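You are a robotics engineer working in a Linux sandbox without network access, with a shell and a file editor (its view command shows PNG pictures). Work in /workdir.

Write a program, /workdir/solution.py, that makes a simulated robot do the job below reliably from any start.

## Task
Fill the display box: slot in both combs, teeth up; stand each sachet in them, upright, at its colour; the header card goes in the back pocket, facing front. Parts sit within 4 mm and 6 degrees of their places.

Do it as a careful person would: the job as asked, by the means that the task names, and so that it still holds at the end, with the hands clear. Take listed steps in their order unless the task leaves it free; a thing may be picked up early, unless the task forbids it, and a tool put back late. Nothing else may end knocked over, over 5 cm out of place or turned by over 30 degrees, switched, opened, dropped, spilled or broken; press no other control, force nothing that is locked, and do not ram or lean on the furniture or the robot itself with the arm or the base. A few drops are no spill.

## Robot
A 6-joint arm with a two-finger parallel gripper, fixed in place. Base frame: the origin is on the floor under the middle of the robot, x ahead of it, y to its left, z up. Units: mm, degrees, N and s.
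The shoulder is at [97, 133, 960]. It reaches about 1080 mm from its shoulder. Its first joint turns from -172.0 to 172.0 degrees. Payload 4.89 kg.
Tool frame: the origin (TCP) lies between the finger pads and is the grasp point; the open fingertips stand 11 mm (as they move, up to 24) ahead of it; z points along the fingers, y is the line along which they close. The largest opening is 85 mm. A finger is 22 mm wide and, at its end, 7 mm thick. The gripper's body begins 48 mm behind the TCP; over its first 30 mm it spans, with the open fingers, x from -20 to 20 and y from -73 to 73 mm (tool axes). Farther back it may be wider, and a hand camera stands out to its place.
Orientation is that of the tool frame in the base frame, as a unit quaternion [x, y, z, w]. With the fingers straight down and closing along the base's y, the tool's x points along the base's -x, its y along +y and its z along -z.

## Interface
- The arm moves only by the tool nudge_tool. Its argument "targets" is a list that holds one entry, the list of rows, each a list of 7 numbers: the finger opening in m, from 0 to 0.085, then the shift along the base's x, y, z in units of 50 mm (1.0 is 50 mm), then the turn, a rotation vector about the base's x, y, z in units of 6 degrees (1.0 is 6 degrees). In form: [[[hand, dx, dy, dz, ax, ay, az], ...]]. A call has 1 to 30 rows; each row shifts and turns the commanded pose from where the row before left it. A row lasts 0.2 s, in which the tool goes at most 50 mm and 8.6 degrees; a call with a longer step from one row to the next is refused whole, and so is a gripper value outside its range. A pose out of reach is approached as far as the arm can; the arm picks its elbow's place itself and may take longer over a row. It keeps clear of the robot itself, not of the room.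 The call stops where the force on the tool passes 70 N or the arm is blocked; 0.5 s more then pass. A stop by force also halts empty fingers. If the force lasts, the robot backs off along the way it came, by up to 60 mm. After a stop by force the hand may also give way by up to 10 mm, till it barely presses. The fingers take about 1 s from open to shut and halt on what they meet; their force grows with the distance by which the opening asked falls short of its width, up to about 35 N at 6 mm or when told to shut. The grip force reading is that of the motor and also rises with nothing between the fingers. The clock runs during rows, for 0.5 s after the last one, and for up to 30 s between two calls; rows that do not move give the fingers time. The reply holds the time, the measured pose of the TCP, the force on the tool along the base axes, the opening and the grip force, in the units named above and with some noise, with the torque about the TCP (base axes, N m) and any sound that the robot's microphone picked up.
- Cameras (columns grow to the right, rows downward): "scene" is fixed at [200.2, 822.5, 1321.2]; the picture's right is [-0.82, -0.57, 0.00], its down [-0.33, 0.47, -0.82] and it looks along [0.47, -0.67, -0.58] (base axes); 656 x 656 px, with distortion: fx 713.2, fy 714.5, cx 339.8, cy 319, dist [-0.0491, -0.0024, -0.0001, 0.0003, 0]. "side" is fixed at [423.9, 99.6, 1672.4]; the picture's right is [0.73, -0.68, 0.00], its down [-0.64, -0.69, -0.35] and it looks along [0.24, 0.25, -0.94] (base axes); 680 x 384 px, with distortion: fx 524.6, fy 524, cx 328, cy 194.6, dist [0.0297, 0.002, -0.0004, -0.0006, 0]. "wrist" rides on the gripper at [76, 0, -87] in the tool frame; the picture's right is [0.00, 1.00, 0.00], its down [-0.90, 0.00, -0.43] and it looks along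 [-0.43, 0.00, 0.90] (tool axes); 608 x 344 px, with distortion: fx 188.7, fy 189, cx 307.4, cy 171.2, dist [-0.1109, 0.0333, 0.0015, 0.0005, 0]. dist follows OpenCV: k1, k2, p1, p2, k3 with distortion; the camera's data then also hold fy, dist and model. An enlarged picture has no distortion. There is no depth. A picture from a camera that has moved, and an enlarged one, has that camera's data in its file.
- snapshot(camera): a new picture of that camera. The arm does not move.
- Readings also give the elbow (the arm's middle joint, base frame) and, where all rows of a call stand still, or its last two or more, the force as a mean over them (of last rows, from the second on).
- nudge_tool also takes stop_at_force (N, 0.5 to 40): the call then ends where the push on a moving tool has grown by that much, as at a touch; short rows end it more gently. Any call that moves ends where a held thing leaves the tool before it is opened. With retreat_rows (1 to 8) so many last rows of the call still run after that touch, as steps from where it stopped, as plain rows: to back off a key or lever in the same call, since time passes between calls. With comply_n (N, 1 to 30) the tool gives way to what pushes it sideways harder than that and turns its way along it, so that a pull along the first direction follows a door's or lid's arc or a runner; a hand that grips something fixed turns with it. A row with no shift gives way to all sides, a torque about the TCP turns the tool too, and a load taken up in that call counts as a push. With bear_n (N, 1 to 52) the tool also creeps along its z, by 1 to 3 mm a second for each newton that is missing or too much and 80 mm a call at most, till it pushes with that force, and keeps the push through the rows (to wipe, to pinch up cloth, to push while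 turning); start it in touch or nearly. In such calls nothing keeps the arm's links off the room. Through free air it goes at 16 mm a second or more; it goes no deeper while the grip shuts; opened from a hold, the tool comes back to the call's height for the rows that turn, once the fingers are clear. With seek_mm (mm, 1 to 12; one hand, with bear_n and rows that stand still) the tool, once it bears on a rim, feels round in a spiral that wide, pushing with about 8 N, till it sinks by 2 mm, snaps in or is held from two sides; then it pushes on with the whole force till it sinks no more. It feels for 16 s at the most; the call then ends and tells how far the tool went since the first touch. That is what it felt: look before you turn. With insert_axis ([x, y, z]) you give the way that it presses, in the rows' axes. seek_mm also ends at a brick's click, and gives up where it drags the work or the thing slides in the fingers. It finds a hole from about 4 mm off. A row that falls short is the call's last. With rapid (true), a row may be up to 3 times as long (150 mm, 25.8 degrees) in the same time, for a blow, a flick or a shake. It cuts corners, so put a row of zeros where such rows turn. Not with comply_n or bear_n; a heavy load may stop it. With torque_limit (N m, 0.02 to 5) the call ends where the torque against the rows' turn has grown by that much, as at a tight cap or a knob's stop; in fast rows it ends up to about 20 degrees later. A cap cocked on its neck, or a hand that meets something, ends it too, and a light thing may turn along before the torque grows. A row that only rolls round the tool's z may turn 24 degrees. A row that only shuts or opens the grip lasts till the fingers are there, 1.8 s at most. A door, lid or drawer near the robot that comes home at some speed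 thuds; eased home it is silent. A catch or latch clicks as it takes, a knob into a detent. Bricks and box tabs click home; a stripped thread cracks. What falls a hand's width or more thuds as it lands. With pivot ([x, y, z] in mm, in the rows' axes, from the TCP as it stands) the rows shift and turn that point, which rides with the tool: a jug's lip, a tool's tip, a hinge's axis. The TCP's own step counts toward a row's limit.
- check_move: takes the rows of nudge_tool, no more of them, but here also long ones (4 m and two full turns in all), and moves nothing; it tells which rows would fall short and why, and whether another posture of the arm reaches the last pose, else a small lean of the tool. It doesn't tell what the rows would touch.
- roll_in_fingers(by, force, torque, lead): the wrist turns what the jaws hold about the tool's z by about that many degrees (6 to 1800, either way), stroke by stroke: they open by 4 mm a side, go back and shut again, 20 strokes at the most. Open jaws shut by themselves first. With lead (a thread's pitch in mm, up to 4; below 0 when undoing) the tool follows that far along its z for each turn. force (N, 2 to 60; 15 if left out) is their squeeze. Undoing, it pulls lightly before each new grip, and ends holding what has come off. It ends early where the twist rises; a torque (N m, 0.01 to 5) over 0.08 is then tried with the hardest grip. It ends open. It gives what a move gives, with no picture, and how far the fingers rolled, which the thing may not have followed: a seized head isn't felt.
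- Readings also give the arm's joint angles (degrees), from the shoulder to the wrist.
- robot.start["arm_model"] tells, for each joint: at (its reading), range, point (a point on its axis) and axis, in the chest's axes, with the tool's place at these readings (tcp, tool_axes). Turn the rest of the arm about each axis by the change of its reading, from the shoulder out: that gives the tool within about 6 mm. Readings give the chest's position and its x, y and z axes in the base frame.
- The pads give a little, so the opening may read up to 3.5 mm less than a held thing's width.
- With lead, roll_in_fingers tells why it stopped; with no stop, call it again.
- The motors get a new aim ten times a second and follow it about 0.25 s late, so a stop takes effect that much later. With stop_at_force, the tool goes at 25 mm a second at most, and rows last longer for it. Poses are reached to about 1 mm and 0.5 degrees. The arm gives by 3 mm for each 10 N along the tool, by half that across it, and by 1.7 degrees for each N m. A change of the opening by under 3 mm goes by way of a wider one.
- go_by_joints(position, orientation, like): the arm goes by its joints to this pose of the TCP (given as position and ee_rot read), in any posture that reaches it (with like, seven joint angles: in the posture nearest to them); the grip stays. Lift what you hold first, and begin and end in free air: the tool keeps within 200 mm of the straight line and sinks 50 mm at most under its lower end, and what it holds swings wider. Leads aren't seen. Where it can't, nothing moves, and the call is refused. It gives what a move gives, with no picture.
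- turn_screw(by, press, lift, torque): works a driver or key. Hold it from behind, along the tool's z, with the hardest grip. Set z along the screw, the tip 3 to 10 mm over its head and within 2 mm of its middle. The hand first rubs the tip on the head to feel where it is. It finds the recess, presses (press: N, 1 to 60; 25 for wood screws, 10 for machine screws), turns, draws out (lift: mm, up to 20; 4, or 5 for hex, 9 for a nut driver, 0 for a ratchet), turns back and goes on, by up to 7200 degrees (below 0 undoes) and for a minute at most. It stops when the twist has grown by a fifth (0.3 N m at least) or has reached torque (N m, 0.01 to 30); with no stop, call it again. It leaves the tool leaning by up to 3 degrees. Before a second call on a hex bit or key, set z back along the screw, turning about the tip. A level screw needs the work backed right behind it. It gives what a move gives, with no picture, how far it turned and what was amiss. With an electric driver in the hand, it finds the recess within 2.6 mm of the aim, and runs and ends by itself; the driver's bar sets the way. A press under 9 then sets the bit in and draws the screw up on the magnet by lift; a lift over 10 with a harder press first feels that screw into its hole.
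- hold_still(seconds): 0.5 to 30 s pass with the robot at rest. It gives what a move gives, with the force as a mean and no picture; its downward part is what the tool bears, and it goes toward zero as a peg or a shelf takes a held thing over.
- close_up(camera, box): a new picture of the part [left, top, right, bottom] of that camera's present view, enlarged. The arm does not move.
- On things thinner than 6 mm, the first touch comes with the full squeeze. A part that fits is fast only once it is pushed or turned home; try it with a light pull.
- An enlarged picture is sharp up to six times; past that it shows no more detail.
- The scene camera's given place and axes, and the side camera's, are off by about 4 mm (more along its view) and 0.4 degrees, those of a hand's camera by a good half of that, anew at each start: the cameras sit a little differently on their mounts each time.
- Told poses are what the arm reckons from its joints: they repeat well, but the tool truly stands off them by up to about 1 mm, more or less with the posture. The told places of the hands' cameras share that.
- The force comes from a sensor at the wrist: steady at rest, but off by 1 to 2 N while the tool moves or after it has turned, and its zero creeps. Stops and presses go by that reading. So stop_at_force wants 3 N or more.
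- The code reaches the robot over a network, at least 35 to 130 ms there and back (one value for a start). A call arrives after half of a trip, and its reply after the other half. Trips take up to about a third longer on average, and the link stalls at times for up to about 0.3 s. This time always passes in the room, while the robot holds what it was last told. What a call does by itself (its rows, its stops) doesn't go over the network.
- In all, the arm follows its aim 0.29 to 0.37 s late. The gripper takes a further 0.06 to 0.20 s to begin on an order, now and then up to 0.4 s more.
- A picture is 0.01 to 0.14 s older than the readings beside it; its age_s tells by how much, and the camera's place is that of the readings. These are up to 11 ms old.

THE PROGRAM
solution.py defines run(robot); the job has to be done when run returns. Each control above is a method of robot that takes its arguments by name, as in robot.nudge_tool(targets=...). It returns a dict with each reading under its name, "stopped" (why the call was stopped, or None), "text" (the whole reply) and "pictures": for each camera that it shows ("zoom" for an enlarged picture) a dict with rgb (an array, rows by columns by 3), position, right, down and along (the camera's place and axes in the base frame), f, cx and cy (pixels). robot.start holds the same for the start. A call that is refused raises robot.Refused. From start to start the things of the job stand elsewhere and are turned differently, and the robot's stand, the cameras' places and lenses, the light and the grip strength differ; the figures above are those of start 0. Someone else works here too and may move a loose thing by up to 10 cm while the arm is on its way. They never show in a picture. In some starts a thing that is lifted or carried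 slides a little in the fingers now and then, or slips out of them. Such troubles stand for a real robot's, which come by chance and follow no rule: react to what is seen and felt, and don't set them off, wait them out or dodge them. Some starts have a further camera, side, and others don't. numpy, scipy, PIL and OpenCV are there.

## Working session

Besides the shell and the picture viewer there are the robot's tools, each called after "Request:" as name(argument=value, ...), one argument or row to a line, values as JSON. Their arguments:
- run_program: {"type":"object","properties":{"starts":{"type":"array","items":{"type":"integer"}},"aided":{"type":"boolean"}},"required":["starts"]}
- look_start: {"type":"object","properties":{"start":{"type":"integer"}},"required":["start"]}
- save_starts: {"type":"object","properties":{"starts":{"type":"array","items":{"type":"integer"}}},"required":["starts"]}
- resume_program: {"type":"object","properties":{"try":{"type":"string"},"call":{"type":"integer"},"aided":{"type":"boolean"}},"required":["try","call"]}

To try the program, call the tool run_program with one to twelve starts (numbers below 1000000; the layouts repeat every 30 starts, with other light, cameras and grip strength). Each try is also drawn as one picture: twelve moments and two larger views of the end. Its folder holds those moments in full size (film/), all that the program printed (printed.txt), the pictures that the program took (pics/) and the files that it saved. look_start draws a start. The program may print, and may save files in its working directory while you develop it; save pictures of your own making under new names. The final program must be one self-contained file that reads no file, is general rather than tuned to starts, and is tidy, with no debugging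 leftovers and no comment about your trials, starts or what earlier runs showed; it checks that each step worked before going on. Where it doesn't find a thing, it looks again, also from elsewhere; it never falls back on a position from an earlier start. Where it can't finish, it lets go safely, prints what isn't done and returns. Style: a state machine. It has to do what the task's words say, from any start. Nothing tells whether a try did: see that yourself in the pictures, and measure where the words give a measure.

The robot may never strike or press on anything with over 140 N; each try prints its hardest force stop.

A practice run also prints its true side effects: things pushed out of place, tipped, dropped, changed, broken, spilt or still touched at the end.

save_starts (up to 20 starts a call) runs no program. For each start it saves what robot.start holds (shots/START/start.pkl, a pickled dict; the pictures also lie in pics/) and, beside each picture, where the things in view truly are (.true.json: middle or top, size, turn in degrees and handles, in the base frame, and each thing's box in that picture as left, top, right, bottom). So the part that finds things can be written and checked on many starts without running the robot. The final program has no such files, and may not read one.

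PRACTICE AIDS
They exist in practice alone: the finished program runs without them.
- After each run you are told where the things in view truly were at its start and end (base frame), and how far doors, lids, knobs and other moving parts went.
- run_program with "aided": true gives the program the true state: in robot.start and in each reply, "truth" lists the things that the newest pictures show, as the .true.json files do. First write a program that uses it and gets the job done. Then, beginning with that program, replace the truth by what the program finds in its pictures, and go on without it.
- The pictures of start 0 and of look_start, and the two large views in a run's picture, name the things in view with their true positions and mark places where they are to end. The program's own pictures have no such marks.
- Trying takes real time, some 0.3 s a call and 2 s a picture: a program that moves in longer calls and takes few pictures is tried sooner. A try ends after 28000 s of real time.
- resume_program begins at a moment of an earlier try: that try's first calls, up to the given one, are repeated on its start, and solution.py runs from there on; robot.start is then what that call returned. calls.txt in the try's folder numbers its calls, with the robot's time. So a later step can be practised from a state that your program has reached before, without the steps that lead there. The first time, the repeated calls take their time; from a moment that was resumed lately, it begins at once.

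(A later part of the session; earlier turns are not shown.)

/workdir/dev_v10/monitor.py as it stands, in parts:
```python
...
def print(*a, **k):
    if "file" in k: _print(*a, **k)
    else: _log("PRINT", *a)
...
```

Request:
run_program(
  starts=[212,213,214,215,216,217,218,219,220,221,222,223],
)

```text
start 212: the program ran to its end; ended at 463 s after 270 calls; force stops 0; side effects: none; picture: runs/040_start212/film.png
truly, at the start (base frame, mm): display box middle [766.0, 433.0, 748.0], turned -43.0 degrees; card comb middle [685.0, 291.0, 745.0], turned -45.0 degrees; card comb middle [711.0, 317.0, 745.0], turned -45.0 degrees; mint sachet middle [844.0, 306.0, 764.0], turned 56.0 degrees; mint sachet middle [557.0, 576.0, 764.0], turned 35.0 degrees; mint sachet middle [921.0, 254.0, 764.0], turned 56.0 degrees; chamomile sachet middle [592.0, 526.0, 764.0], turned 35.0 degrees; chamomile sachet middle [895.0, 271.0, 764.0], turned 56.0 degrees; chamomile sachet middle [539.0, 602.0, 764.0], turned 35.0 degrees; hibiscus sachet middle [870.0, 289.0, 764.0], turned 56.0 degrees; hibiscus sachet middle [575.0, 551.0, 764.0], turned 35.0 degrees; hibiscus sachet middle [610.0, 500.0, 764.0], turned 35.0 degrees; header card middle [642.0, 629.0, 791.0], turned -45.0 degrees; comb rack middle [698.0, 304.0, 728.0], turned 45.0 degrees
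truly, at the end (base frame, mm): display box middle [760.0, 437.0, 748.0], turned -43.0 degrees; card comb middle [779.0, 456.0, 745.0], turned -43.0 degrees; card comb middle [737.0, 412.0, 745.0], turned -43.0 degrees; mint sachet middle [711.0, 479.0, 776.0], turned 47.0 degrees; mint sachet middle [695.0, 494.0, 776.0], turned 47.0 degrees; mint sachet middle [726.0, 464.0, 776.0], turned 47.0 degrees; chamomile sachet middle [743.0, 450.0, 776.0], turned 47.0 degrees; chamomile sachet middle [774.0, 420.0, 776.0], turned 47.0 degrees; chamomile sachet middle [758.0, 435.0, 776.0], turned 47.0 degrees; hibiscus sachet middle [822.0, 375.0, 776.0], turned 47.0 degrees; hibiscus sachet middle [804.0, 391.0, 776.0], turned 47.0 degrees; hibiscus sachet middle [790.0, 406.0, 776.0], turned 47.0 degrees; header card middle [801.0, 482.0, 791.0], turned -43.0 degrees; sachet rack middle [883.0, 280.0, 734.0], turned -34.0 degrees; comb rack middle [698.0, 304.0, 728.0], turned 45.0 degrees; crimping iron plug middle [1064.0, 421.0, 764.0], turned -135.0 degrees
The display box is filled.

start 213: the program ran to its end; ended at 454 s after 272 calls; force stops 0; side effects: none; picture: runs/040_start213/film.png
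truly, at the start (base frame, mm): display box middle [682.0, 446.0, 748.0], turned -39.0 degrees; card comb middle [633.0, 288.0, 745.0], turned -44.0 degrees; card comb middle [658.0, 314.0, 745.0], turned -44.0 degrees; mint sachet middle [769.0, 332.0, 764.0], turned 46.0 degrees; mint sachet middle [454.0, 586.0, 764.0], turned 39.0 degrees; mint sachet middle [835.0, 267.0, 764.0], turned 46.0 degrees; chamomile sachet middle [493.0, 537.0, 764.0], turned 39.0 degrees; chamomile sachet middle [813.0, 289.0, 764.0], turned 46.0 degrees; chamomile sachet middle [435.0, 610.0, 764.0], turned 39.0 degrees; hibiscus sachet middle [791.0, 310.0, 764.0], turned 46.0 degrees; hibiscus sachet middle [474.0, 562.0, 764.0], turned 39.0 degrees; hibiscus sachet middle [513.0, 513.0, 764.0], turned 39.0 degrees; header card middle [564.0, 656.0, 791.0], turned -43.0 degrees; comb rack middle [646.0, 301.0, 728.0], turned 46.0 degrees; sachet rack middle [474.0, 562.0, 734.0], turned -51.0 degrees
truly, at the end (base frame, mm): display box middle [678.0, 450.0, 748.0], turned -39.0 degrees; card comb middle [657.0, 423.0, 745.0], turned -38.0 degrees; card comb middle [694.0, 470.0, 745.0], turned -39.0 degrees; mint sachet middle [624.0, 486.0, 776.0], turned 51.0 degrees; mint sachet middle [641.0, 473.0, 776.0], turned 51.0 degrees; mint sachet middle [609.0, 501.0, 776.0], turned 51.0 degrees; chamomile sachet middle [675.0, 447.0, 776.0], turned 51.0 degrees; chamomile sachet middle [659.0, 461.0, 776.0], turned 51.0 degrees; chamomile sachet middle [692.0, 433.0, 776.0], turned 51.0 degrees; hibiscus sachet middle [724.0, 407.0, 776.0], turned 51.0 degrees; hibiscus sachet middle [742.0, 393.0, 776.0], turned 51.0 degrees; hibiscus sachet middle [709.0, 419.0, 776.0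], turned 51.0 degrees; header card middle [716.0, 498.0, 791.0], turned -39.0 degrees; sachet rack middle [804.0, 298.0, 734.0], turned -45.0 degrees; comb rack middle [646.0, 301.0, 728.0], turned 46.0 degrees; crimping iron plug middle [993.0, 421.0, 764.0], turned -135.0 degrees
truly, parts that move: crimping iron switch slides from 0 (shut) to 7 (open) mm: 7 at the start, 7 to 7 on the way, 7 at the end
The display box is filled.

start 214: the program ran to its end; ended at 484 s after 270 calls; force stops 0; side effects: none; picture: runs/040_start214/film.png
truly, at the start (base frame, mm): display box middle [824.0, 370.0, 748.0], turned -44.0 degrees; card comb middle [705.0, 274.0, 745.0], turned -43.0 degrees; card comb middle [729.0, 300.0, 745.0], turned -43.0 degrees; mint sachet middle [898.0, 223.0, 764.0], turned 56.0 degrees; mint sachet middle [557.0, 454.0, 764.0], turned 56.0 degrees; mint sachet middle [976.0, 172.0, 764.0], turned 56.0 degrees; chamomile sachet middle [608.0, 420.0, 764.0], turned 56.0 degrees; chamomile sachet middle [950.0, 189.0, 764.0], turned 56.0 degrees; chamomile sachet middle [531.0, 472.0, 764.0], turned 56.0 degrees; hibiscus sachet middle [924.0, 206.0, 764.0], turned 56.0 degrees; hibiscus sachet middle [583.0, 437.0, 764.0], turned 56.0 degrees; hibiscus sachet middle [634.0, 402.0, 764.0], turned 56.0 degrees; header card middle [653.0, 539.0, 791.0], turned -22.0 degrees; sachet rack middle [583.0, 437.0, 734.0], turned -34.0 degrees; comb rack middle [717.0, 287.0, 728.0], turned 47.0 degrees
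truly, at the end (base frame, mm): display box middle [819.0, 373.0, 748.0], turned -44.0 degrees; card comb middle [838.0, 392.0, 745.0], turned -44.0 degrees; card comb middle [796.0, 349.0, 745.0], turned -44.0 degrees; mint sachet middle [770.0, 416.0, 776.0], turned 46.0 degrees; mint sachet middle [755.0, 431.0, 776.0], turned 46.0 degrees; mint sachet middle [785.0, 400.0, 776.0], turned 46.0 degrees; chamomile sachet middle [801.0, 386.0, 776.0], turned 46.0 degrees; chamomile sachet middle [832.0, 356.0, 776.0], turned 46.0 degrees; chamomile sachet middle [816.0, 371.0, 776.0], turned 46.0 degrees; hibiscus sachet middle [878.0, 311.0, 776.0], turned 46.0 degrees; hibiscus sachet middle [863.0, 326.0, 776.0], turned 46.0 degrees; hibiscus sachet middle [848.0, 342.0, 776.0], turned 46.0 degrees; header card middle [862.0, 418.0, 791.0], turned -44.0 degrees; sachet rack middle [939.0, 196.0, 734.0], turned -34.0 degrees; comb rack middle [716.0, 287.0, 728.0], turned 47.0 degrees; crimping iron plug middle [1135.0, 350.0, 764.0], turned -135.0 degrees
The display box is filled.

start 215: the program ran to its end; ended at 538 s after 315 calls; force stops 0; side effects: none; picture: runs/040_start215/film.png
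truly, at the start (base frame, mm): display box middle [870.0, 418.0, 748.0], turned -45.0 degrees; card comb middle [748.0, 334.0, 745.0], turned -40.0 degrees; card comb middle [772.0, 361.0, 745.0], turned -40.0 degrees; mint sachet middle [910.0, 238.0, 764.0], turned 33.0 degrees; mint sachet middle [612.0, 540.0, 764.0], turned 21.0 degrees; mint sachet middle [960.0, 160.0, 764.0], turned 33.0 degrees; chamomile sachet middle [634.0, 481.0, 764.0], turned 21.0 degrees; chamomile sachet middle [944.0, 186.0, 764.0], turned 33.0 degrees; chamomile sachet middle [601.0, 569.0, 764.0], turned 21.0 degrees; hibiscus sachet middle [927.0, 212.0, 764.0], turned 33.0 degrees; hibiscus sachet middle [623.0, 510.0, 764.0], turned 21.0 degrees; hibiscus sachet middle [644.0, 452.0, 764.0], turned 21.0 degrees; header card middle [711.0, 595.0, 791.0], turned -34.0 degrees; comb rack middle [760.0, 347.0, 728.0], turned 50.0 degrees
truly, at the end (base frame, mm): display box middle [864.0, 421.0, 748.0], turned -45.0 degrees; card comb middle [882.0, 440.0, 745.0], turned -45.0 degrees; card comb middle [839.0, 397.0, 745.0], turned -45.0 degrees; mint sachet middle [830.0, 450.0, 776.0], turned 45.0 degrees; mint sachet middle [815.0, 465.0, 776.0], turned 45.0 degrees; mint sachet middle [800.0, 480.0, 776.0], turned 45.0 degrees; chamomile sachet middle [846.0, 433.0, 776.0], turned 45.0 degrees; chamomile sachet middle [860.0, 419.0, 776.0], turned 45.0 degrees; chamomile sachet middle [875.0, 403.0, 776.0], turned 45.0 degrees; hibiscus sachet middle [922.0, 359.0, 776.0], turned 45.0 degrees; hibiscus sachet middle [905.0, 373.0, 776.0], turned 45.0 degrees; hibiscus sachet middle [891.0, 389.0, 776.0], turned 45.0 degrees; header card middle [906.0, 464.0, 791.0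], turned -45.0 degrees; comb rack middle [760.0, 348.0, 728.0], turned 50.0 degrees; sachet rack middle [935.0, 199.0, 734.0], turned -57.0 degrees; crimping iron plug middle [1170.0, 386.0, 764.0], turned -135.0 degrees
the green sachet slid in the fingers
the header card caught on the way in
the header card caught on the way in
The display box is filled.

start 216: the program ran to its end; ended at 461 s after 270 calls; force stops 0; side effects: none; picture: runs/040_start216/film.png
truly, at the start (base frame, mm): display box middle [799.0, 417.0, 748.0], turned -45.0 degrees; card comb middle [722.0, 297.0, 745.0], turned -41.0 degrees; card comb middle [746.0, 324.0, 745.0], turned -41.0 degrees; mint sachet middle [870.0, 247.0, 764.0], turned 40.0 degrees; mint sachet middle [531.0, 488.0, 764.0], turned 50.0 degrees; mint sachet middle [930.0, 175.0, 764.0], turned 40.0 degrees; chamomile sachet middle [578.0, 448.0, 764.0], turned 50.0 degrees; chamomile sachet middle [910.0, 199.0, 764.0], turned 40.0 degrees; chamomile sachet middle [507.0, 508.0, 764.0], turned 50.0 degrees; hibiscus sachet middle [890.0, 223.0, 764.0], turned 40.0 degrees; hibiscus sachet middle [554.0, 468.0, 764.0], turned 50.0 degrees; hibiscus sachet middle [602.0, 428.0, 764.0], turned 50.0 degrees; header card middle [653.0, 557.0, 791.0], turned -36.0 degrees; sachet rack middle [554.0, 468.0, 734.0], turned -40.0 degrees; comb rack middle [734.0, 310.0, 728.0], turned 49.0 degrees; card rack middle [652.0, 556.0, 733.0], turned 54.0 degrees
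truly, at the end (base frame, mm): display box middle [795.0, 420.0, 748.0], turned -45.0 degrees; card comb middle [813.0, 439.0, 745.0], turned -45.0 degrees; card comb middle [771.0, 396.0, 745.0], turned -44.0 degrees; mint sachet middle [761.0, 448.0, 776.0], turned 45.0 degrees; mint sachet middle [746.0, 463.0, 776.0], turned 45.0 degrees; mint sachet middle [730.0, 478.0, 776.0], turned 45.0 degrees; chamomile sachet middle [792.0, 418.0, 776.0], turned 45.0 degrees; chamomile sachet middle [808.0, 403.0, 776.0], turned 45.0 degrees; chamomile sachet middle [776.0, 433.0, 776.0], turned 45.0 degrees; hibiscus sachet middle [853.0, 358.0, 776.0], turned 45.0 degrees; hibiscus sachet middle [836.0, 373.0, 776.0], turned 45.0 degrees; hibiscus sachet middle [823.0, 389.0, 776.0], turned 45.0 degrees; header card middle [838.0, 465.0, 791.0], turned -45.0 degrees; comb rack middle [734.0, 310.0, 728.0], turned 49.0 degrees; sachet rack middle [900.0, 211.0, 734.0], turned -50.0 degrees; crimping iron plug middle [1100.0, 385.0, 764.0], turned -135.0 degrees
The display box is filled.

start 217: the program ran to its end; ended at 487 s after 276 calls; force stops 0; side effects: none; picture: runs/040_start217/film.png
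truly, at the start (base frame, mm): display box middle [725.0, 357.0, 748.0], turned -47.0 degrees; card comb middle [605.0, 261.0, 745.0], turned -50.0 degrees; card comb middle [633.0, 284.0, 745.0], turned -50.0 degrees; mint sachet middle [762.0, 155.0, 764.0], turned 60.0 degrees; mint sachet middle [474.0, 478.0, 764.0], turned 48.0 degrees; mint sachet middle [842.0, 108.0, 764.0], turned 60.0 degrees; chamomile sachet middle [519.0, 436.0, 764.0], turned 48.0 degrees; chamomile sachet middle [815.0, 124.0, 764.0], turned 60.0 degrees; chamomile sachet middle [451.0, 499.0, 764.0], turned 48.0 degrees; hibiscus sachet middle [789.0, 139.0, 764.0], turned 60.0 degrees; hibiscus sachet middle [497.0, 457.0, 764.0], turned 48.0 degrees; hibiscus sachet middle [542.0, 415.0, 764.0], turned 48.0 degrees; header card middle [581.0, 504.0, 791.0], turned -45.0 degrees; sachet rack middle [497.0, 457.0, 734.0], turned -42.0 degrees; card rack middle [580.0, 502.0, 733.0], turned 45.0 degrees
truly, at the end (base frame, mm): display box middle [722.0, 360.0, 748.0], turned -46.0 degrees; card comb middle [697.0, 336.0, 745.0], turned -46.0 degrees; card comb middle [741.0, 378.0, 745.0], turned -46.0 degrees; mint sachet middle [660.0, 419.0, 776.0], turned 44.0 degrees; mint sachet middle [690.0, 388.0, 776.0], turned 44.0 degrees; mint sachet middle [674.0, 404.0, 776.0], turned 44.0 degrees; chamomile sachet middle [719.0, 358.0, 776.0], turned 44.0 degrees; chamomile sachet middle [704.0, 374.0, 776.0], turned 44.0 degrees; chamomile sachet middle [734.0, 342.0, 776.0], turned 44.0 degrees; hibiscus sachet middle [762.0, 310.0, 776.0], turned 43.0 degrees; hibiscus sachet middle [777.0, 295.0, 776.0], turned 44.0 degrees; hibiscus sachet middle [748.0, 326.0, 776.0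], turned 43.0 degrees; header card middle [766.0, 404.0, 791.0], turned -47.0 degrees; comb rack middle [619.0, 272.0, 728.0], turned 39.0 degrees; sachet rack middle [806.0, 129.0, 734.0], turned -31.0 degrees; crimping iron plug middle [1029.0, 315.0, 764.0], turned -135.0 degrees
The display box is filled.

start 218: the program ran to its end; ended at 479 s after 270 calls; force stops 0; side effects: none; picture: runs/040_start218/film.png
truly, at the start (base frame, mm): display box middle [758.0, 377.0, 748.0], turned -26.0 degrees; card comb middle [628.0, 252.0, 745.0], turned -38.0 degrees; card comb middle [650.0, 281.0, 745.0], turned -38.0 degrees; mint sachet middle [836.0, 229.0, 764.0], turned 51.0 degrees; mint sachet middle [523.0, 495.0, 764.0], turned 44.0 degrees; mint sachet middle [908.0, 170.0, 764.0], turned 51.0 degrees; chamomile sachet middle [566.0, 450.0, 764.0], turned 44.0 degrees; chamomile sachet middle [884.0, 190.0, 764.0], turned 51.0 degrees; chamomile sachet middle [502.0, 517.0, 764.0], turned 44.0 degrees; hibiscus sachet middle [860.0, 209.0, 764.0], turned 51.0 degrees; hibiscus sachet middle [545.0, 472.0, 764.0], turned 44.0 degrees; hibiscus sachet middle [588.0, 427.0, 764.0], turned 44.0 degrees; header card middle [592.0, 592.0, 791.0], turned -42.0 degrees
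truly, at the end (base frame, mm): display box middle [752.0, 381.0, 748.0], turned -25.0 degrees; card comb middle [737.0, 350.0, 745.0], turned -25.0 degrees; card comb middle [763.0, 405.0, 745.0], turned -25.0 degrees; mint sachet middle [672.0, 415.0, 776.0], turned 64.0 degrees; mint sachet middle [710.0, 397.0, 776.0], turned 64.0 degrees; mint sachet middle [691.0, 405.0, 776.0], turned 64.0 degrees; chamomile sachet middle [770.0, 368.0, 776.0], turned 64.0 degrees; chamomile sachet middle [731.0, 386.0, 776.0], turned 64.0 degrees; chamomile sachet middle [750.0, 378.0, 776.0], turned 64.0 degrees; hibiscus sachet middle [808.0, 350.0, 776.0], turned 64.0 degrees; hibiscus sachet middle [829.0, 339.0, 776.0], turned 64.0 degrees; hibiscus sachet middle [790.0, 359.0, 776.0], turned 64.0 degrees; header card middle [777.0, 436.0, 791.0], turned -25.0 degrees; sachet rack middle [872.0, 200.0, 734.0], turned -39.0 degrees; comb rack middle [639.0, 267.0, 728.0], turned 52.0 degrees; crimping iron plug middle [1064.0, 350.0, 764.0], turned -135.0 degrees
The display box is filled.

start 219: the program ran to its end; ended at 258 s after 158 calls; force stops 0; side effects: none; picture: runs/040_start219/film.png
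truly, at the start (base frame, mm): display box middle [763.0, 319.0, 748.0], turned -46.0 degrees; card comb middle [625.0, 188.0, 745.0], turned -54.0 degrees; card comb middle [654.0, 209.0, 745.0], turned -54.0 degrees; mint sachet middle [799.0, 149.0, 764.0], turned 43.0 degrees; mint sachet middle [496.0, 411.0, 764.0], turned 53.0 degrees; mint sachet middle [862.0, 81.0, 764.0], turned 43.0 degrees; chamomile sachet middle [546.0, 374.0, 764.0], turned 53.0 degrees; chamomile sachet middle [841.0, 104.0, 764.0], turned 43.0 degrees; chamomile sachet middle [471.0, 429.0, 764.0], turned 53.0 degrees; hibiscus sachet middle [820.0, 127.0, 764.0], turned 43.0 degrees; hibiscus sachet middle [521.0, 392.0, 764.0], turned 53.0 degrees; hibiscus sachet middle [570.0, 355.0, 764.0], turned 53.0 degrees; header card middle [639.0, 487.0, 791.0], turned -31.0 degrees; comb rack middle [639.0, 199.0, 728.0], turned 36.0 degrees
truly, at the end (base frame, mm): display box middle [759.0, 322.0, 748.0], turned -46.0 degrees; card comb middle [714.0, 269.0, 741.0], turned -46.0 degrees; card comb middle [778.0, 340.0, 745.0], turned -46.0 degrees; mint sachet middle [799.0, 149.0, 764.0], turned 43.0 degrees; mint sachet middle [496.0, 411.0, 764.0], turned 53.0 degrees; mint sachet middle [862.0, 81.0, 764.0], turned 43.0 degrees; chamomile sachet middle [546.0, 374.0, 764.0], turned 53.0 degrees; chamomile sachet middle [841.0, 104.0, 764.0], turned 43.0 degrees; chamomile sachet middle [471.0, 429.0, 764.0], turned 53.0 degrees; hibiscus sachet middle [820.0, 127.0, 764.0], turned 43.0 degrees; hibiscus sachet middle [521.0, 392.0, 764.0], turned 53.0 degrees; hibiscus sachet middle [570.0, 355.0, 764.0], turned 53.0 degrees; header card middle [802.0, 365.0, 791.0],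 turned -46.0 degrees; sachet rack middle [830.0, 115.0, 734.0], turned -47.0 degrees; comb rack middle [639.0, 198.0, 728.0], turned 36.0 degrees; crimping iron plug middle [1064.0, 280.0, 764.0], turned -135.0 degrees
truly, parts that move: crimping iron jaw turns from 16 (shut) to 0 (open) degrees: 16 at the start, 16 to 16 on the way, 16 at the end
carry: the comb is not between the fingers
Not done: front comb, green sachet in slot 1, green sachet in slot 2, green sachet in slot 3, yellow sachet in slot 4, yellow sachet in slot 5, yellow sachet in slot 6, red sachet in slot 7, red sachet in slot 8, red sachet in slot 9

start 220: the program ran to its end; ended at 504 s after 302 calls; force stops 0; side effects: none; picture: runs/040_start220/film.png
truly, at the start (base frame, mm): display box middle [694.0, 459.0, 748.0], turned -46.0 degrees; card comb middle [588.0, 328.0, 745.0], turned -42.0 degrees; card comb middle [612.0, 355.0, 745.0], turned -42.0 degrees; mint sachet middle [719.0, 257.0, 764.0], turned 61.0 degrees; mint sachet middle [416.0, 524.0, 764.0], turned 64.0 degrees; mint sachet middle [801.0, 212.0, 764.0], turned 61.0 degrees; chamomile sachet middle [471.0, 497.0, 764.0], turned 64.0 degrees; chamomile sachet middle [773.0, 227.0, 764.0], turned 61.0 degrees; chamomile sachet middle [388.0, 538.0, 764.0], turned 64.0 degrees; hibiscus sachet middle [746.0, 242.0, 764.0], turned 61.0 degrees; hibiscus sachet middle [443.0, 511.0, 764.0], turned 64.0 degrees; hibiscus sachet middle [499.0, 484.0, 764.0], turned 64.0 degrees; header card middle [559.0, 633.0, 791.0], turned -34.0 degrees; sachet rack middle [760.0, 235.0, 734.0], turned -29.0 degrees; comb rack middle [600.0, 342.0, 728.0], turned 48.0 degrees
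truly, at the end (base frame, mm): display box middle [690.0, 463.0, 748.0], turned -45.0 degrees; card comb middle [709.0, 481.0, 745.0], turned -45.0 degrees; card comb middle [666.0, 439.0, 745.0], turned -45.0 degrees; mint sachet middle [627.0, 522.0, 776.0], turned 45.0 degrees; mint sachet middle [643.0, 507.0, 776.0], turned 45.0 degrees; mint sachet middle [657.0, 491.0, 776.0], turned 45.0 degrees; chamomile sachet middle [702.0, 447.0, 776.0], turned 45.0 degrees; chamomile sachet middle [687.0, 461.0, 776.0], turned 45.0 degrees; chamomile sachet middle [672.0, 476.0, 776.0], turned 45.0 degrees; hibiscus sachet middle [748.0, 400.0, 776.0], turned 45.0 degrees; hibiscus sachet middle [733.0, 415.0, 776.0], turned 45.0 degrees; hibiscus sachet middle [717.0, 430.0, 776.0], turned 45.0 degrees; header card middle [733.0, 506.0, 791.0], turned -45.0 degrees; comb rack middle [600.0, 342.0, 728.0], turned 48.0 degrees; sachet rack middle [760.0, 234.0, 734.0], turned -29.0 degrees; crimping iron plug middle [993.0, 421.0, 764.0], turned -135.0 degrees
truly, parts that move: crimping iron jaw turns from 16 (shut) to 0 (open) degrees: 16 at the start, 16 to 16 on the way, 16 at the end
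lift: the green sachet is not between the fingers
The display box is filled.

start 221: the program ran to its end; ended at 531 s after 296 calls; force stops 0; side effects: none; picture: runs/040_start221/film.png
truly, at the start (base frame, mm): display box middle [789.0, 505.0, 748.0], turned -43.0 degrees; card comb middle [684.0, 357.0, 745.0], turned -39.0 degrees; card comb middle [707.0, 386.0, 745.0], turned -39.0 degrees; mint sachet middle [820.0, 284.0, 764.0], turned 35.0 degrees; mint sachet middle [540.0, 610.0, 764.0], turned 42.0 degrees; mint sachet middle [874.0, 208.0, 764.0], turned 35.0 degrees; chamomile sachet middle [582.0, 564.0, 764.0], turned 42.0 degrees; chamomile sachet middle [856.0, 234.0, 764.0], turned 35.0 degrees; chamomile sachet middle [519.0, 633.0, 764.0], turned 42.0 degrees; hibiscus sachet middle [838.0, 259.0, 764.0], turned 35.0 degrees; hibiscus sachet middle [561.0, 587.0, 764.0], turned 42.0 degrees; hibiscus sachet middle [602.0, 541.0, 764.0], turned 42.0 degrees; header card middle [649.0, 693.0, 791.0], turned -39.0 degrees
truly, at the end (base frame, mm): display box middle [782.0, 507.0, 748.0], turned -44.0 degrees; card comb middle [801.0, 526.0, 745.0], turned -44.0 degrees; card comb middle [759.0, 482.0, 745.0], turned -44.0 degrees; mint sachet middle [749.0, 535.0, 776.0], turned 46.0 degrees; mint sachet middle [733.0, 549.0, 776.0], turned 46.0 degrees; mint sachet middle [718.0, 565.0, 776.0], turned 46.0 degrees; chamomile sachet middle [794.0, 490.0, 776.0], turned 46.0 degrees; chamomile sachet middle [779.0, 504.0, 776.0], turned 46.0 degrees; chamomile sachet middle [764.0, 519.0, 776.0], turned 46.0 degrees; hibiscus sachet middle [842.0, 446.0, 776.0], turned 46.0 degrees; hibiscus sachet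 middle [825.0, 461.0, 776.0], turned 46.0 degrees; hibiscus sachet middle [811.0, 475.0, 776.0], turned 46.0 degrees; header card middle [823.0, 551.0, 791.0], turned -44.0 degrees; comb rack middle [695.0, 371.0, 728.0], turned 51.0 degrees; sachet rack middle [847.0, 246.0, 734.0], turned -55.0 degrees; crimping iron cord middle [879.0, 681.0, 729.0]
truly, parts that move: crimping iron jaw turns from 16 (shut) to 0 (open) degrees: 16 at the start, 16 to 16 on the way, 16 at the end
insert: stopped in row 1: the held thing left the tool; the commanded pose is now the measured one
the header card caught on the way in
the header card caught on the way in
the header card caught on the way in
The display box is filled.

start 222: the program ran to its end; ended at 466 s after 274 calls; force stops 0; side effects: none; picture: runs/040_start222/film.png
truly, at the start (base frame, mm): display box middle [810.0, 339.0, 748.0], turned -48.0 degrees; card comb middle [694.0, 248.0, 745.0], turned -53.0 degrees; card comb middle [722.0, 270.0, 745.0], turned -53.0 degrees; mint sachet middle [862.0, 186.0, 764.0], turned 38.0 degrees; mint sachet middle [574.0, 483.0, 764.0], turned 9.0 degrees; mint sachet middle [919.0, 112.0, 764.0], turned 38.0 degrees; chamomile sachet middle [584.0, 421.0, 764.0], turned 9.0 degrees; chamomile sachet middle [900.0, 137.0, 764.0], turned 38.0 degrees; chamomile sachet middle [569.0, 513.0, 764.0], turned 9.0 degrees; hibiscus sachet middle [881.0, 161.0, 764.0], turned 38.0 degrees; hibiscus sachet middle [579.0, 452.0, 764.0], turned 9.0 degrees; hibiscus sachet middle [589.0, 391.0, 764.0], turned 9.0 degrees; header card middle [648.0, 565.0, 791.0], turned -53.0 degrees; sachet rack middle [579.0, 452.0, 734.0], turned -81.0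 degrees
truly, at the end (base frame, mm): display box middle [806.0, 345.0, 748.0], turned -47.0 degrees; card comb middle [825.0, 363.0, 745.0], turned -47.0 degrees; card comb middle [781.0, 322.0, 745.0], turned -47.0 degrees; mint sachet middle [759.0, 391.0, 776.0], turned 43.0 degrees; mint sachet middle [774.0, 375.0, 776.0], turned 43.0 degrees; mint sachet middle [745.0, 407.0, 776.0], turned 43.0 degrees; chamomile sachet middle [788.0, 359.0, 776.0], turned 43.0 degrees; chamomile sachet middle [803.0, 343.0, 776.0], turned 43.0 degrees; chamomile sachet middle [818.0, 328.0, 776.0], turned 43.0 degrees; hibiscus sachet middle [861.0, 280.0, 776.0], turned 43.0 degrees; hibiscus sachet middle [846.0, 297.0, 776.0], turned 43.0 degrees; hibiscus sachet middle [832.0, 311.0, 776.0], turned 43.0 degrees; header card middle [851.0, 386.0, 791.0], turned -48.0 degrees; sachet rack middle [890.0, 149.0, 734.0], turned -52.0 degrees; comb rack middle [708.0, 259.0, 728.0], turned 37.0 degrees; crimping iron plug middle [1100.0, 315.0, 764.0], turned -135.0 degrees
The display box is filled.

start 223: the program ran to its end; ended at 521 s after 287 calls; force stops 0; side effects: none; picture: runs/040_start223/film.png
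truly, at the start (base frame, mm): display box middle [919.0, 387.0, 748.0], turned -38.0 degrees; card comb middle [723.0, 321.0, 745.0], turned -58.0 degrees; card comb middle [754.0, 340.0, 745.0], turned -58.0 degrees; mint sachet middle [871.0, 198.0, 764.0], turned 50.0 degrees; mint sachet middle [616.0, 547.0, 764.0], turned 58.0 degrees; mint sachet middle [942.0, 138.0, 764.0], turned 50.0 degrees; chamomile sachet middle [669.0, 514.0, 764.0], turned 58.0 degrees; chamomile sachet middle [918.0, 158.0, 764.0], turned 50.0 degrees; chamomile sachet middle [590.0, 563.0, 764.0], turned 58.0 degrees; hibiscus sachet middle [894.0, 178.0, 764.0], turned 50.0 degrees; hibiscus sachet middle [643.0, 530.0, 764.0], turned 58.0 degrees; hibiscus sachet middle [695.0, 497.0, 764.0], turned 58.0 degrees; header card middle [722.0, 619.0, 791.0], turned -43.0 degrees; comb rack middle [739.0, 331.0, 728.0], turned 32.0 degrees; sachet rack middle [906.0, 168.0, 734.0], turned -40.0 degrees
truly, at the end (base frame, mm): display box middle [916.0, 390.0, 748.0], turned -38.0 degrees; card comb middle [932.0, 411.0, 745.0], turned -38.0 degrees; card comb middle [894.0, 363.0, 745.0], turned -38.0 degrees; mint sachet middle [862.0, 427.0, 776.0], turned 51.0 degrees; mint sachet middle [845.0, 440.0, 776.0], turned 51.0 degrees; mint sachet middle [879.0, 414.0, 776.0], turned 51.0 degrees; chamomile sachet middle [914.0, 388.0, 776.0], turned 51.0 degrees; chamomile sachet middle [930.0, 374.0, 776.0], turned 51.0 degrees; chamomile sachet middle [896.0, 401.0, 776.0], turned 51.0 degrees; hibiscus sachet middle [982.0, 336.0, 776.0], turned 51.0 degrees; hibiscus sachet middle [963.0, 347.0, 776.0], turned 51.0 degrees; hibiscus sachet middle [947.0, 361.0, 776.0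], turned 51.0 degrees; header card middle [953.0, 438.0, 791.0], turned -38.0 degrees; sachet rack middle [908.0, 167.0, 734.0], turned -40.0 degrees; comb rack middle [739.0, 331.0, 728.0], turned 32.0 degrees; crimping iron plug middle [1170.0, 385.0, 764.0], turned -135.0 degrees
truly, parts that move: crimping iron jaw turns from 16 (shut) to 0 (open) degrees: 16 at the start, 16 to 16 on the way, 16 at the end
the red sachet caught on the way in
The display box is filled.
```

View /workdir/runs/040_start219/film.png

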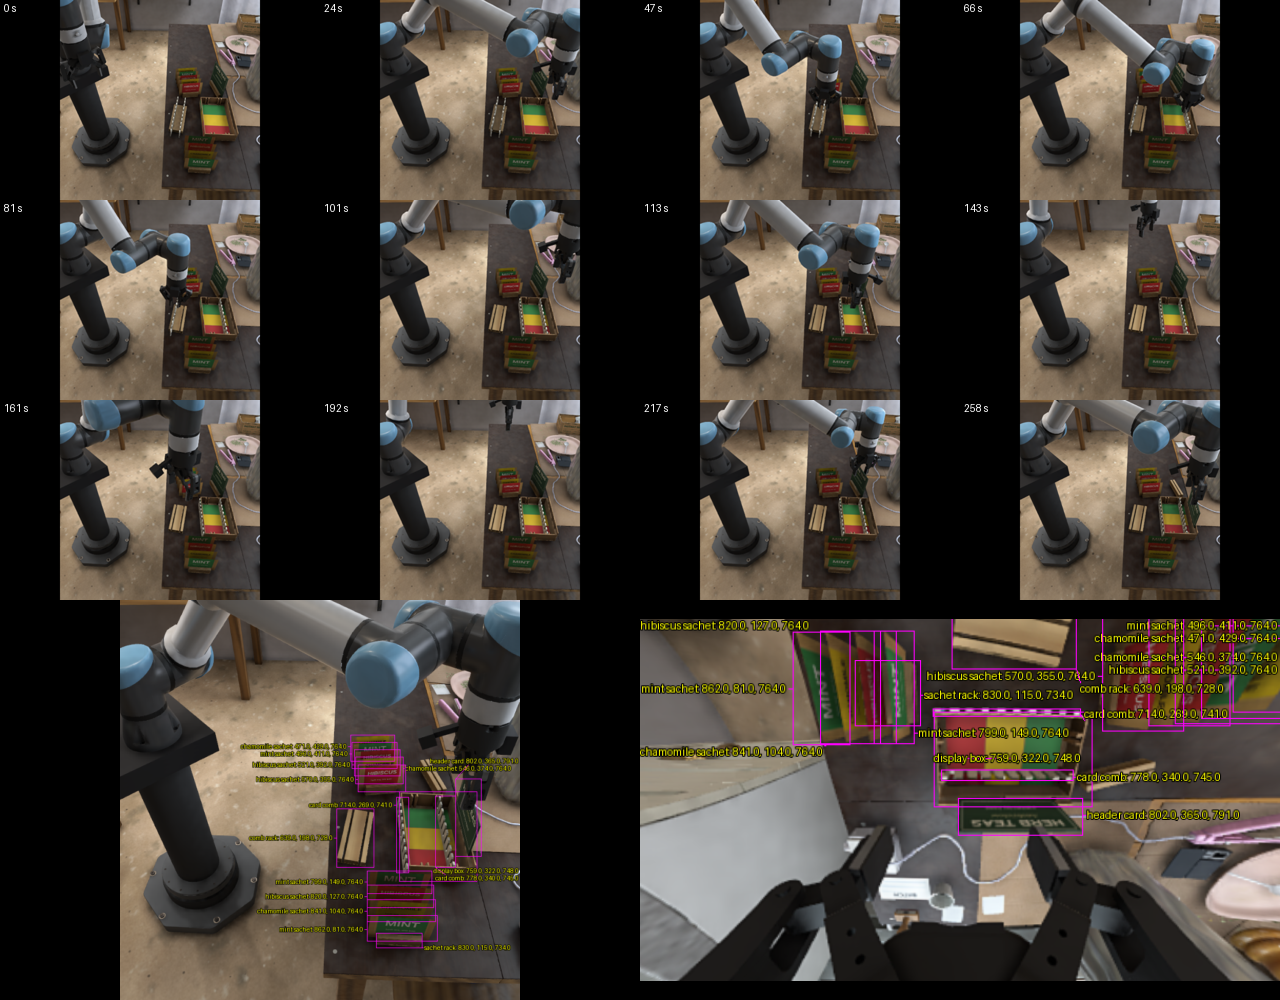

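```bash
cd /workdir/runs/040_start219; ls . | head; ls pics | wc -l; sed -n 48,75p calls.txt | cut -c1-260
```

```text
calls.txt
film
film.png
pics
printed.txt
solution.py
136
48 81.2 s close_up
49 82.5 s nudge_tool
50 82.6 s close_up
51 84.5 s nudge_tool
52 86.8 s nudge_tool
53 88.4 s nudge_tool
54 89.9 s nudge_tool
55 90.0 s close_up
56 91.1 s nudge_tool
57 91.2 s close_up
58 93.2 s nudge_tool
59 94.6 s nudge_tool
60 96.5 s nudge_tool
61 97.4 s nudge_tool
62 101.5 s nudge_tool
63 101.5 s close_up
64 103.1 s nudge_tool
65 103.2 s close_up
66 104.9 s nudge_tool
67 104.9 s close_up
68 106.9 s nudge_tool
69 107.0 s close_up
70 113.3 s nudge_tool
71 113.4 s close_up
72 120.1 s nudge_tool
73 120.1 s close_up
74 122.0 s nudge_tool
75 122.1 s close_up
```

```bash
cd /workdir/runs/040_start219; ls pics | sed -n 44,60p | tr '\n' ' '; cat /workdir/dev/t44.py | head -30; cat /workdir/dev/p2_shapes.py | sed -n 60,203p
```

```text
055_zoom.png 058_zoom.json 058_zoom.png 060_zoom.json 060_zoom.png 066_zoom.json 066_zoom.png 068_zoom.json 068_zoom.png 076_zoom.json 076_zoom.png 078_zoom.json 078_zoom.png 080_zoom.json 080_zoom.png 083_zoom.json 083_zoom.png from devlib import *
ims=[]
for a in sys.argv[1:]:
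    run,i=a.split(':'); s=load(run)[int(i)]; v=view_of(s,s['mount']); B=believed(s)
    ims.append(draw(v,[Body('s',LOOSE_SACHET,s['seek'][2],'red')] if 'seek' in s else B,B,sc=1.0,text=a,gamma=0.8))
save(ims,2)
def box_shape():
    shape = Shape((2 * BOX_HALF_X, 2 * BOX_HALF_Y, BACK_RIM))
    outer, inner, back = BOX_HALF_X, BOX_HALF_X - WALL, BOX_HALF_Y - WALL
    shape.add_block((-outer, outer), (-BOX_HALF_Y, INNER_Y[0]), (0, RIM))
    shape.add_block((-outer, outer), (INNER_Y[1], INNER_Y[1] + WALL), (0, RIM))
    shape.add_block((-outer, outer), (back, BOX_HALF_Y), (0, BACK_RIM))
    shape.hull = np.array([[(-outer, -BOX_HALF_Y, 0), (outer, back, RIM)], shape.blocks[-1]])
    shape.add_top((-outer, outer), (back, BOX_HALF_Y), BACK_RIM)
    shape.add_edge((-outer, -BOX_HALF_Y, RIM), (outer, -BOX_HALF_Y, RIM), Y)
    for side in (-1, 1):
        shape.add_block((side * inner, side * outer), (-BOX_HALF_Y, back), (0, RIM))
        shape.add_edge((side * outer, -BOX_HALF_Y, RIM), (side * outer, back, RIM), -side * X, 2.5)
        gaps = [INNER_Y[0], GUIDES_Y[1] - 9, GUIDES_Y[1] + 9, GUIDES_Y[0] - 9, GUIDES_Y[0] + 9, INNER_Y[1]]
        for y0, y1 in zip(gaps[::2], gaps[1::2]):
            shape.add_edge((side * inner, y0, RIM), (side * inner, y1, RIM), side * X, 2.5)
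        for guide, way in itertools.product(GUIDES_Y, (-1, 1)):
            rib_x, rib_y = (side * (inner - 8), side * inner), guide + way * 8.5
            shape.add_block(rib_x, (guide + way * 4.0, rib_y), (0, RIM))
            shape.add_edge((rib_x[0], rib_y, RIM), (rib_x[1], rib_y, RIM), -way * Y, 2.5)
        for x in (side * 0.5 * STRIPE, side * 1.5 * STRIPE):
            shape.add_edge((x, MIDDLE_Y - STRIPE_HALF_Y, FLOOR), (x, MIDDLE_Y + STRIPE_HALF_Y, FLOOR))
        y = MIDDLE_Y + side * STRIPE_HALF_Y
        shape.add_edge((-1.5 * STRIPE, y, FLOOR), (1.5 * STRIPE, y, FLOOR))
    return shape


def comb_shape():
    shape = Shape(COMB_SIZE)
    half_x, half_y, top = shape.size / (2, 2, 1)
    bevel_x, shoulder = 3.0, top - 5.0
    shape.add_block((-half_x, half_x), (-half_y, half_y), (0, SPINE))
    for middle in (np.arange(SLOTS + 1) - SLOTS / 2) * PITCH:
        x0, x1 = np.clip(middle + np.array([-1, 1]) * (PITCH - SLOT) / 2, -half_x, half_x)
        shape.add_block((x0, x1), (-half_y, half_y), (0, shoulder))
        shape.add_block((x0 + bevel_x, x1 - bevel_x), (-half_y, half_y), (0, top))
        shape.add_top((x0 + bevel_x, x1 - bevel_x), (-half_y, half_y), top, 2.5)
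        for x, way in ((x0, 1), (x1, -1)):
            shape.add_edge((x, -half_y, shoulder), (x, half_y, shoulder), (way * bevel_x, 0, 5.0), 2.0)
            for y in (-half_y, half_y):
                shape.add_edge((x, y, SPINE), (x, y, shoulder), spacing=12.0)
    for middle in (np.arange(SLOTS) - (SLOTS - 1) / 2) * PITCH:
        shape.add_top((middle - SLOT / 2, middle + SLOT / 2), (-half_y, half_y), SPINE, 4.0)
    return shape


def sachet_shape(hidden):
    """hidden is how much of it a rack covers."""
    shape = Shape(SACHET_SIZE, play=2.5)
    half_x, _, top = shape.size / (2, 2, 1)
    shape.add_block((1 - half_x, half_x - 1), (-0.2, 0.2), (1, top - 1))
    shape.add_block((-38, 38), (-2, 2), (10, top - 10))
    for half, z in ((half_x, 0.0), (LABEL_HALF, LABEL_FOOT), (half_x, top)):
        if z >= hidden:
            shape.add_edge((-half, 0, z), (half, 0, z), spacing=4.0)
    for side in (-1, 1):
        shape.add_edge((side * half_x, 0, hidden), (side * half_x, 0, top), spacing=4.0)
        for y in (-1.0, 1.0):
            shape.add_edge((side * LABEL_HALF, y, max(hidden, LABEL_FOOT)), (side * LABEL_HALF, y, top), spacing=4.0)
    return shape


def card_shape():
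    shape = Shape(CARD_SIZE)
    half_x, half_y, top = shape.size / (2, 2, 1)
    shape.add_block((-half_x, half_x), (-half_y, half_y), (0, top))
    for y in (-half_y, half_y):
        shape.add_edge((-half_x, y, top), (half_x, y, top), spacing=4.0)
        for x in (-half_x, half_x):
            shape.add_edge((x, y, RACK_TOP), (x, y, top), spacing=4.0)
    return shape


def rack_shape(size):
    """A part's share of its rack, from the floor of its slot up."""
    shape = Shape(size)
    shape.blocks = shape.hull
    return shape


def hand_shape(opening):
    """The gripper in the tool frame: its body, then each finger from the tip back."""
    shape = Shape((40, 146, 100))
    half, rise = opening / 2, 13.0 * (opening / 85.0) ** 2.5
    shape.add_block((-20, 20), (-73, 73), (-100, -48))
    for side in (-1, 1):
        shape.add_block((-11, 11), (side * half, side * (half + 7.5)), (-14 - rise, 24 - rise))
        shape.add_block((-11, 11), (side * half, side * (half + 14)), (-14 - rise, 18 - rise))
        shape.add_block((-18, 18), (side * 0.8 * half, side * (half + 30)), (-35 - rise, -13 - rise))
        shape.add_block((-20, 20), (side * 0.4 * half, side * (0.6 * half + 46)), (-55 - rise, -30 - rise))
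    return shape


def wrist_shape():
    """What stands behind the fingers: knuckles, body, camera and the arm's last link."""
    shape = Shape((150, 146, 290))
    shape.add_block((-14, 14), (-33, 33), (-24, -17))
    shape.add_block((-14, 14), (-52, 52), (-40, -26))
    shape.add_block((-20, 20), (-73, 73), (-78, -42))
    shape.add_block((-45, 45), (-45, 45), (-290, -78))
    shape.add_block((-57, 100), (-20, 20), (-115, -75))
    return shape


BOX, COMB, CARD = box_shape(), comb_shape(), card_shape()
SACHET, LOOSE_SACHET = sachet_shape(RACK_TOP), sachet_shape(0.0)


class Body:
    """A thing and where it is believed to be. It rides along with its holder, if it has one."""

    def __init__(self, name, shape, local, colour=None, holder=None):
        self.name, self.shape, self.colour = name, shape, colour
        self.holder, self.local = holder, local

    @property
    def pose(self):
        return self.local if self.holder is None else self.holder.pose @ self.local

    @pose.setter
    def pose(self, matrix):
        self.local = matrix if self.holder is None else inverse(self.holder.pose) @ matrix

    def attach(self, holder):
        matrix, self.holder = self.pose, holder
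        self.pose = matrix

    def corners(self):
        half_x, half_y, height = self.shape.size / (2, 2, 1)
        return transform(self.pose, grid((-half_x, half_x), (-half_y, half_y), (0, height)))

    def distances(self, points):
        """From each of the points to the thing's hull."""
        local = transform(inverse(self.pose), points)
        return np.min([np.linalg.norm(local - np.clip(local, low, high), axis=1) for low, high in self.shape.hull], axis=0)

    def distance(self, points):
        return self.distances(points).min()


def misplacement(part, target):
    """The distance of the part's middle from where the target pose has it, and the angle between them."""
    middle = pose(z=part.shape.size[2] / 2)
    error = twist(inverse(target @ middle) @ part.pose @ middle)
    return norm(error[:3]), norm(error[3:])
```

```bash
cd /workdir/runs/040_start219; ls pics/*.png | sed 's/pics.//;s/_zoom.png//' | tr '\n' ' '; python3 - <<'E'
import glob,cv2,numpy as np
fs=sorted(glob.glob('pics/*.png'))
sel=[f for f in fs if 45<=int(f[5:8])<=68][:6]
print(sel)
ims=[cv2.resize(cv2.imread(f),(608,344)) for f in sel]
for im,f in zip(ims,sel): cv2.putText(im,f[5:8],(5,20),0,0.7,(0,255,255),2)
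while len(ims)<6: ims.append(np.zeros_like(ims[0]))
cv2.imwrite('/workdir/pics/a.jpg',np.vstack([np.hstack(ims[i:i+2]) for i in (0,2,4)]))
E
sed -n 1,58p /workdir/dev/p2_shapes.py
```

```text
000_scene.png 000_side.png 000_wrist.png 002 005 007 010 012 015 017 020 022 024 027 029 035 037 040 041 043 049 055 058 060 066 068 076 078 080 083 086 089 091 093 095 098 100 102 104 107 109 111 114 116 118 121 123 125 128 130 132 135 137 139 141 144 146 148 150 153 155 157 165 167 179 181 183 185 ['pics/049_zoom.png', 'pics/055_zoom.png', 'pics/058_zoom.png', 'pics/060_zoom.png', 'pics/066_zoom.png', 'pics/068_zoom.png']
# ---------------------------------------------------------------- shapes of the things
# Each shape has its origin in the middle of its foot, x along its long side and z up.
# The box's y points to its back; the card's print faces -y.

BOX_HALF_X, BOX_HALF_Y, WALL, RIM, BACK_RIM, FLOOR = 107.0, 67.0, 3.0, 45.0, 57.0, 4.0
INNER_Y = (-64.0, 56.0)
MIDDLE_Y = sum(INNER_Y) / 2
GUIDES_Y = (MIDDLE_Y + 30.0, MIDDLE_Y - 30.0)
POCKET_Y = 61.5
STRIPE, STRIPE_HALF_Y = 63.5, 56.8
PITCH, SLOT, SPINE, SLOTS = 21.4, 6.4, 12.0, 9
COMB_SIZE = (207.0, 4.0, 42.0)
SACHET_SIZE = (115.0, 5.0, 80.0)
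CARD_SIZE = (150.0, 3.0, 135.0)
LABEL_HALF, LABEL_FOOT = 43.0, 24.0
RACK_FLOOR, RACK_TOP = 4.0, 28.0
COLOURS = ("green", "yellow", "red")


class Shape:
    """A hull to keep clear of, blocks that hide, and points on the edges that show in a picture."""

    def __init__(self, size, play=0.0):
        self.size = np.array(size, float)
        self.play = play            # how far it may lean out of its believed place
        self.hull = np.array([[self.size * (-0.5, -0.5, 0), self.size * (0.5, 0.5, 1)]])
        self.blocks = np.zeros((0, 2, 3))
        self.points, self.tangents, self.lighter = (np.zeros((0, 3)) for _ in range(3))

    def add_block(self, xs, ys, zs):
        block = np.sort(np.array([xs, ys, zs], float), axis=1).T
        self.blocks = np.concatenate([self.blocks, block[None]])

    def add_edge(self, start, end, lighter=(0, 0, 0), spacing=5.0):
        """lighter points along the face on the edge's lighter side, where that is known."""
        start, end = np.array(start, float), np.array(end, float)
        count = max(1, round(norm(end - start) / spacing))
        steps = (np.arange(count)[:, None] + 0.5) / count
        self.points = np.r_[self.points, start + steps * (end - start)]
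        self.tangents = np.r_[self.tangents, np.tile((end - start) / norm(end - start), (count, 1))]
        self.lighter = np.r_[self.lighter, np.tile(lighter, (count, 1))]

    def add_top(self, xs, ys, z, spacing=5.0):
        """The outline of a light face that looks up."""
        (x0, x1), (y0, y1) = sorted(xs), sorted(ys)
        self.add_edge((x0, y0, z), (x1, y0, z), Y, spacing)
        self.add_edge((x0, y1, z), (x1, y1, z), -Y, spacing)
        self.add_edge((x0, y0, z), (x0, y1, z), X, spacing)
        self.add_edge((x1, y0, z), (x1, y1, z), -X, spacing)

    def skin(self, spacing=10.0):
        """Points on the faces of the blocks."""
        clouds = []
        for low, high in self.blocks:
            points = grid(*(np.linspace(a, b, int((b - a) / spacing) + 2) for a, b in zip(low, high)))
            clouds.append(points[np.any((points == low) | (points == high), axis=1)])
        return np.concatenate(clouds)
```

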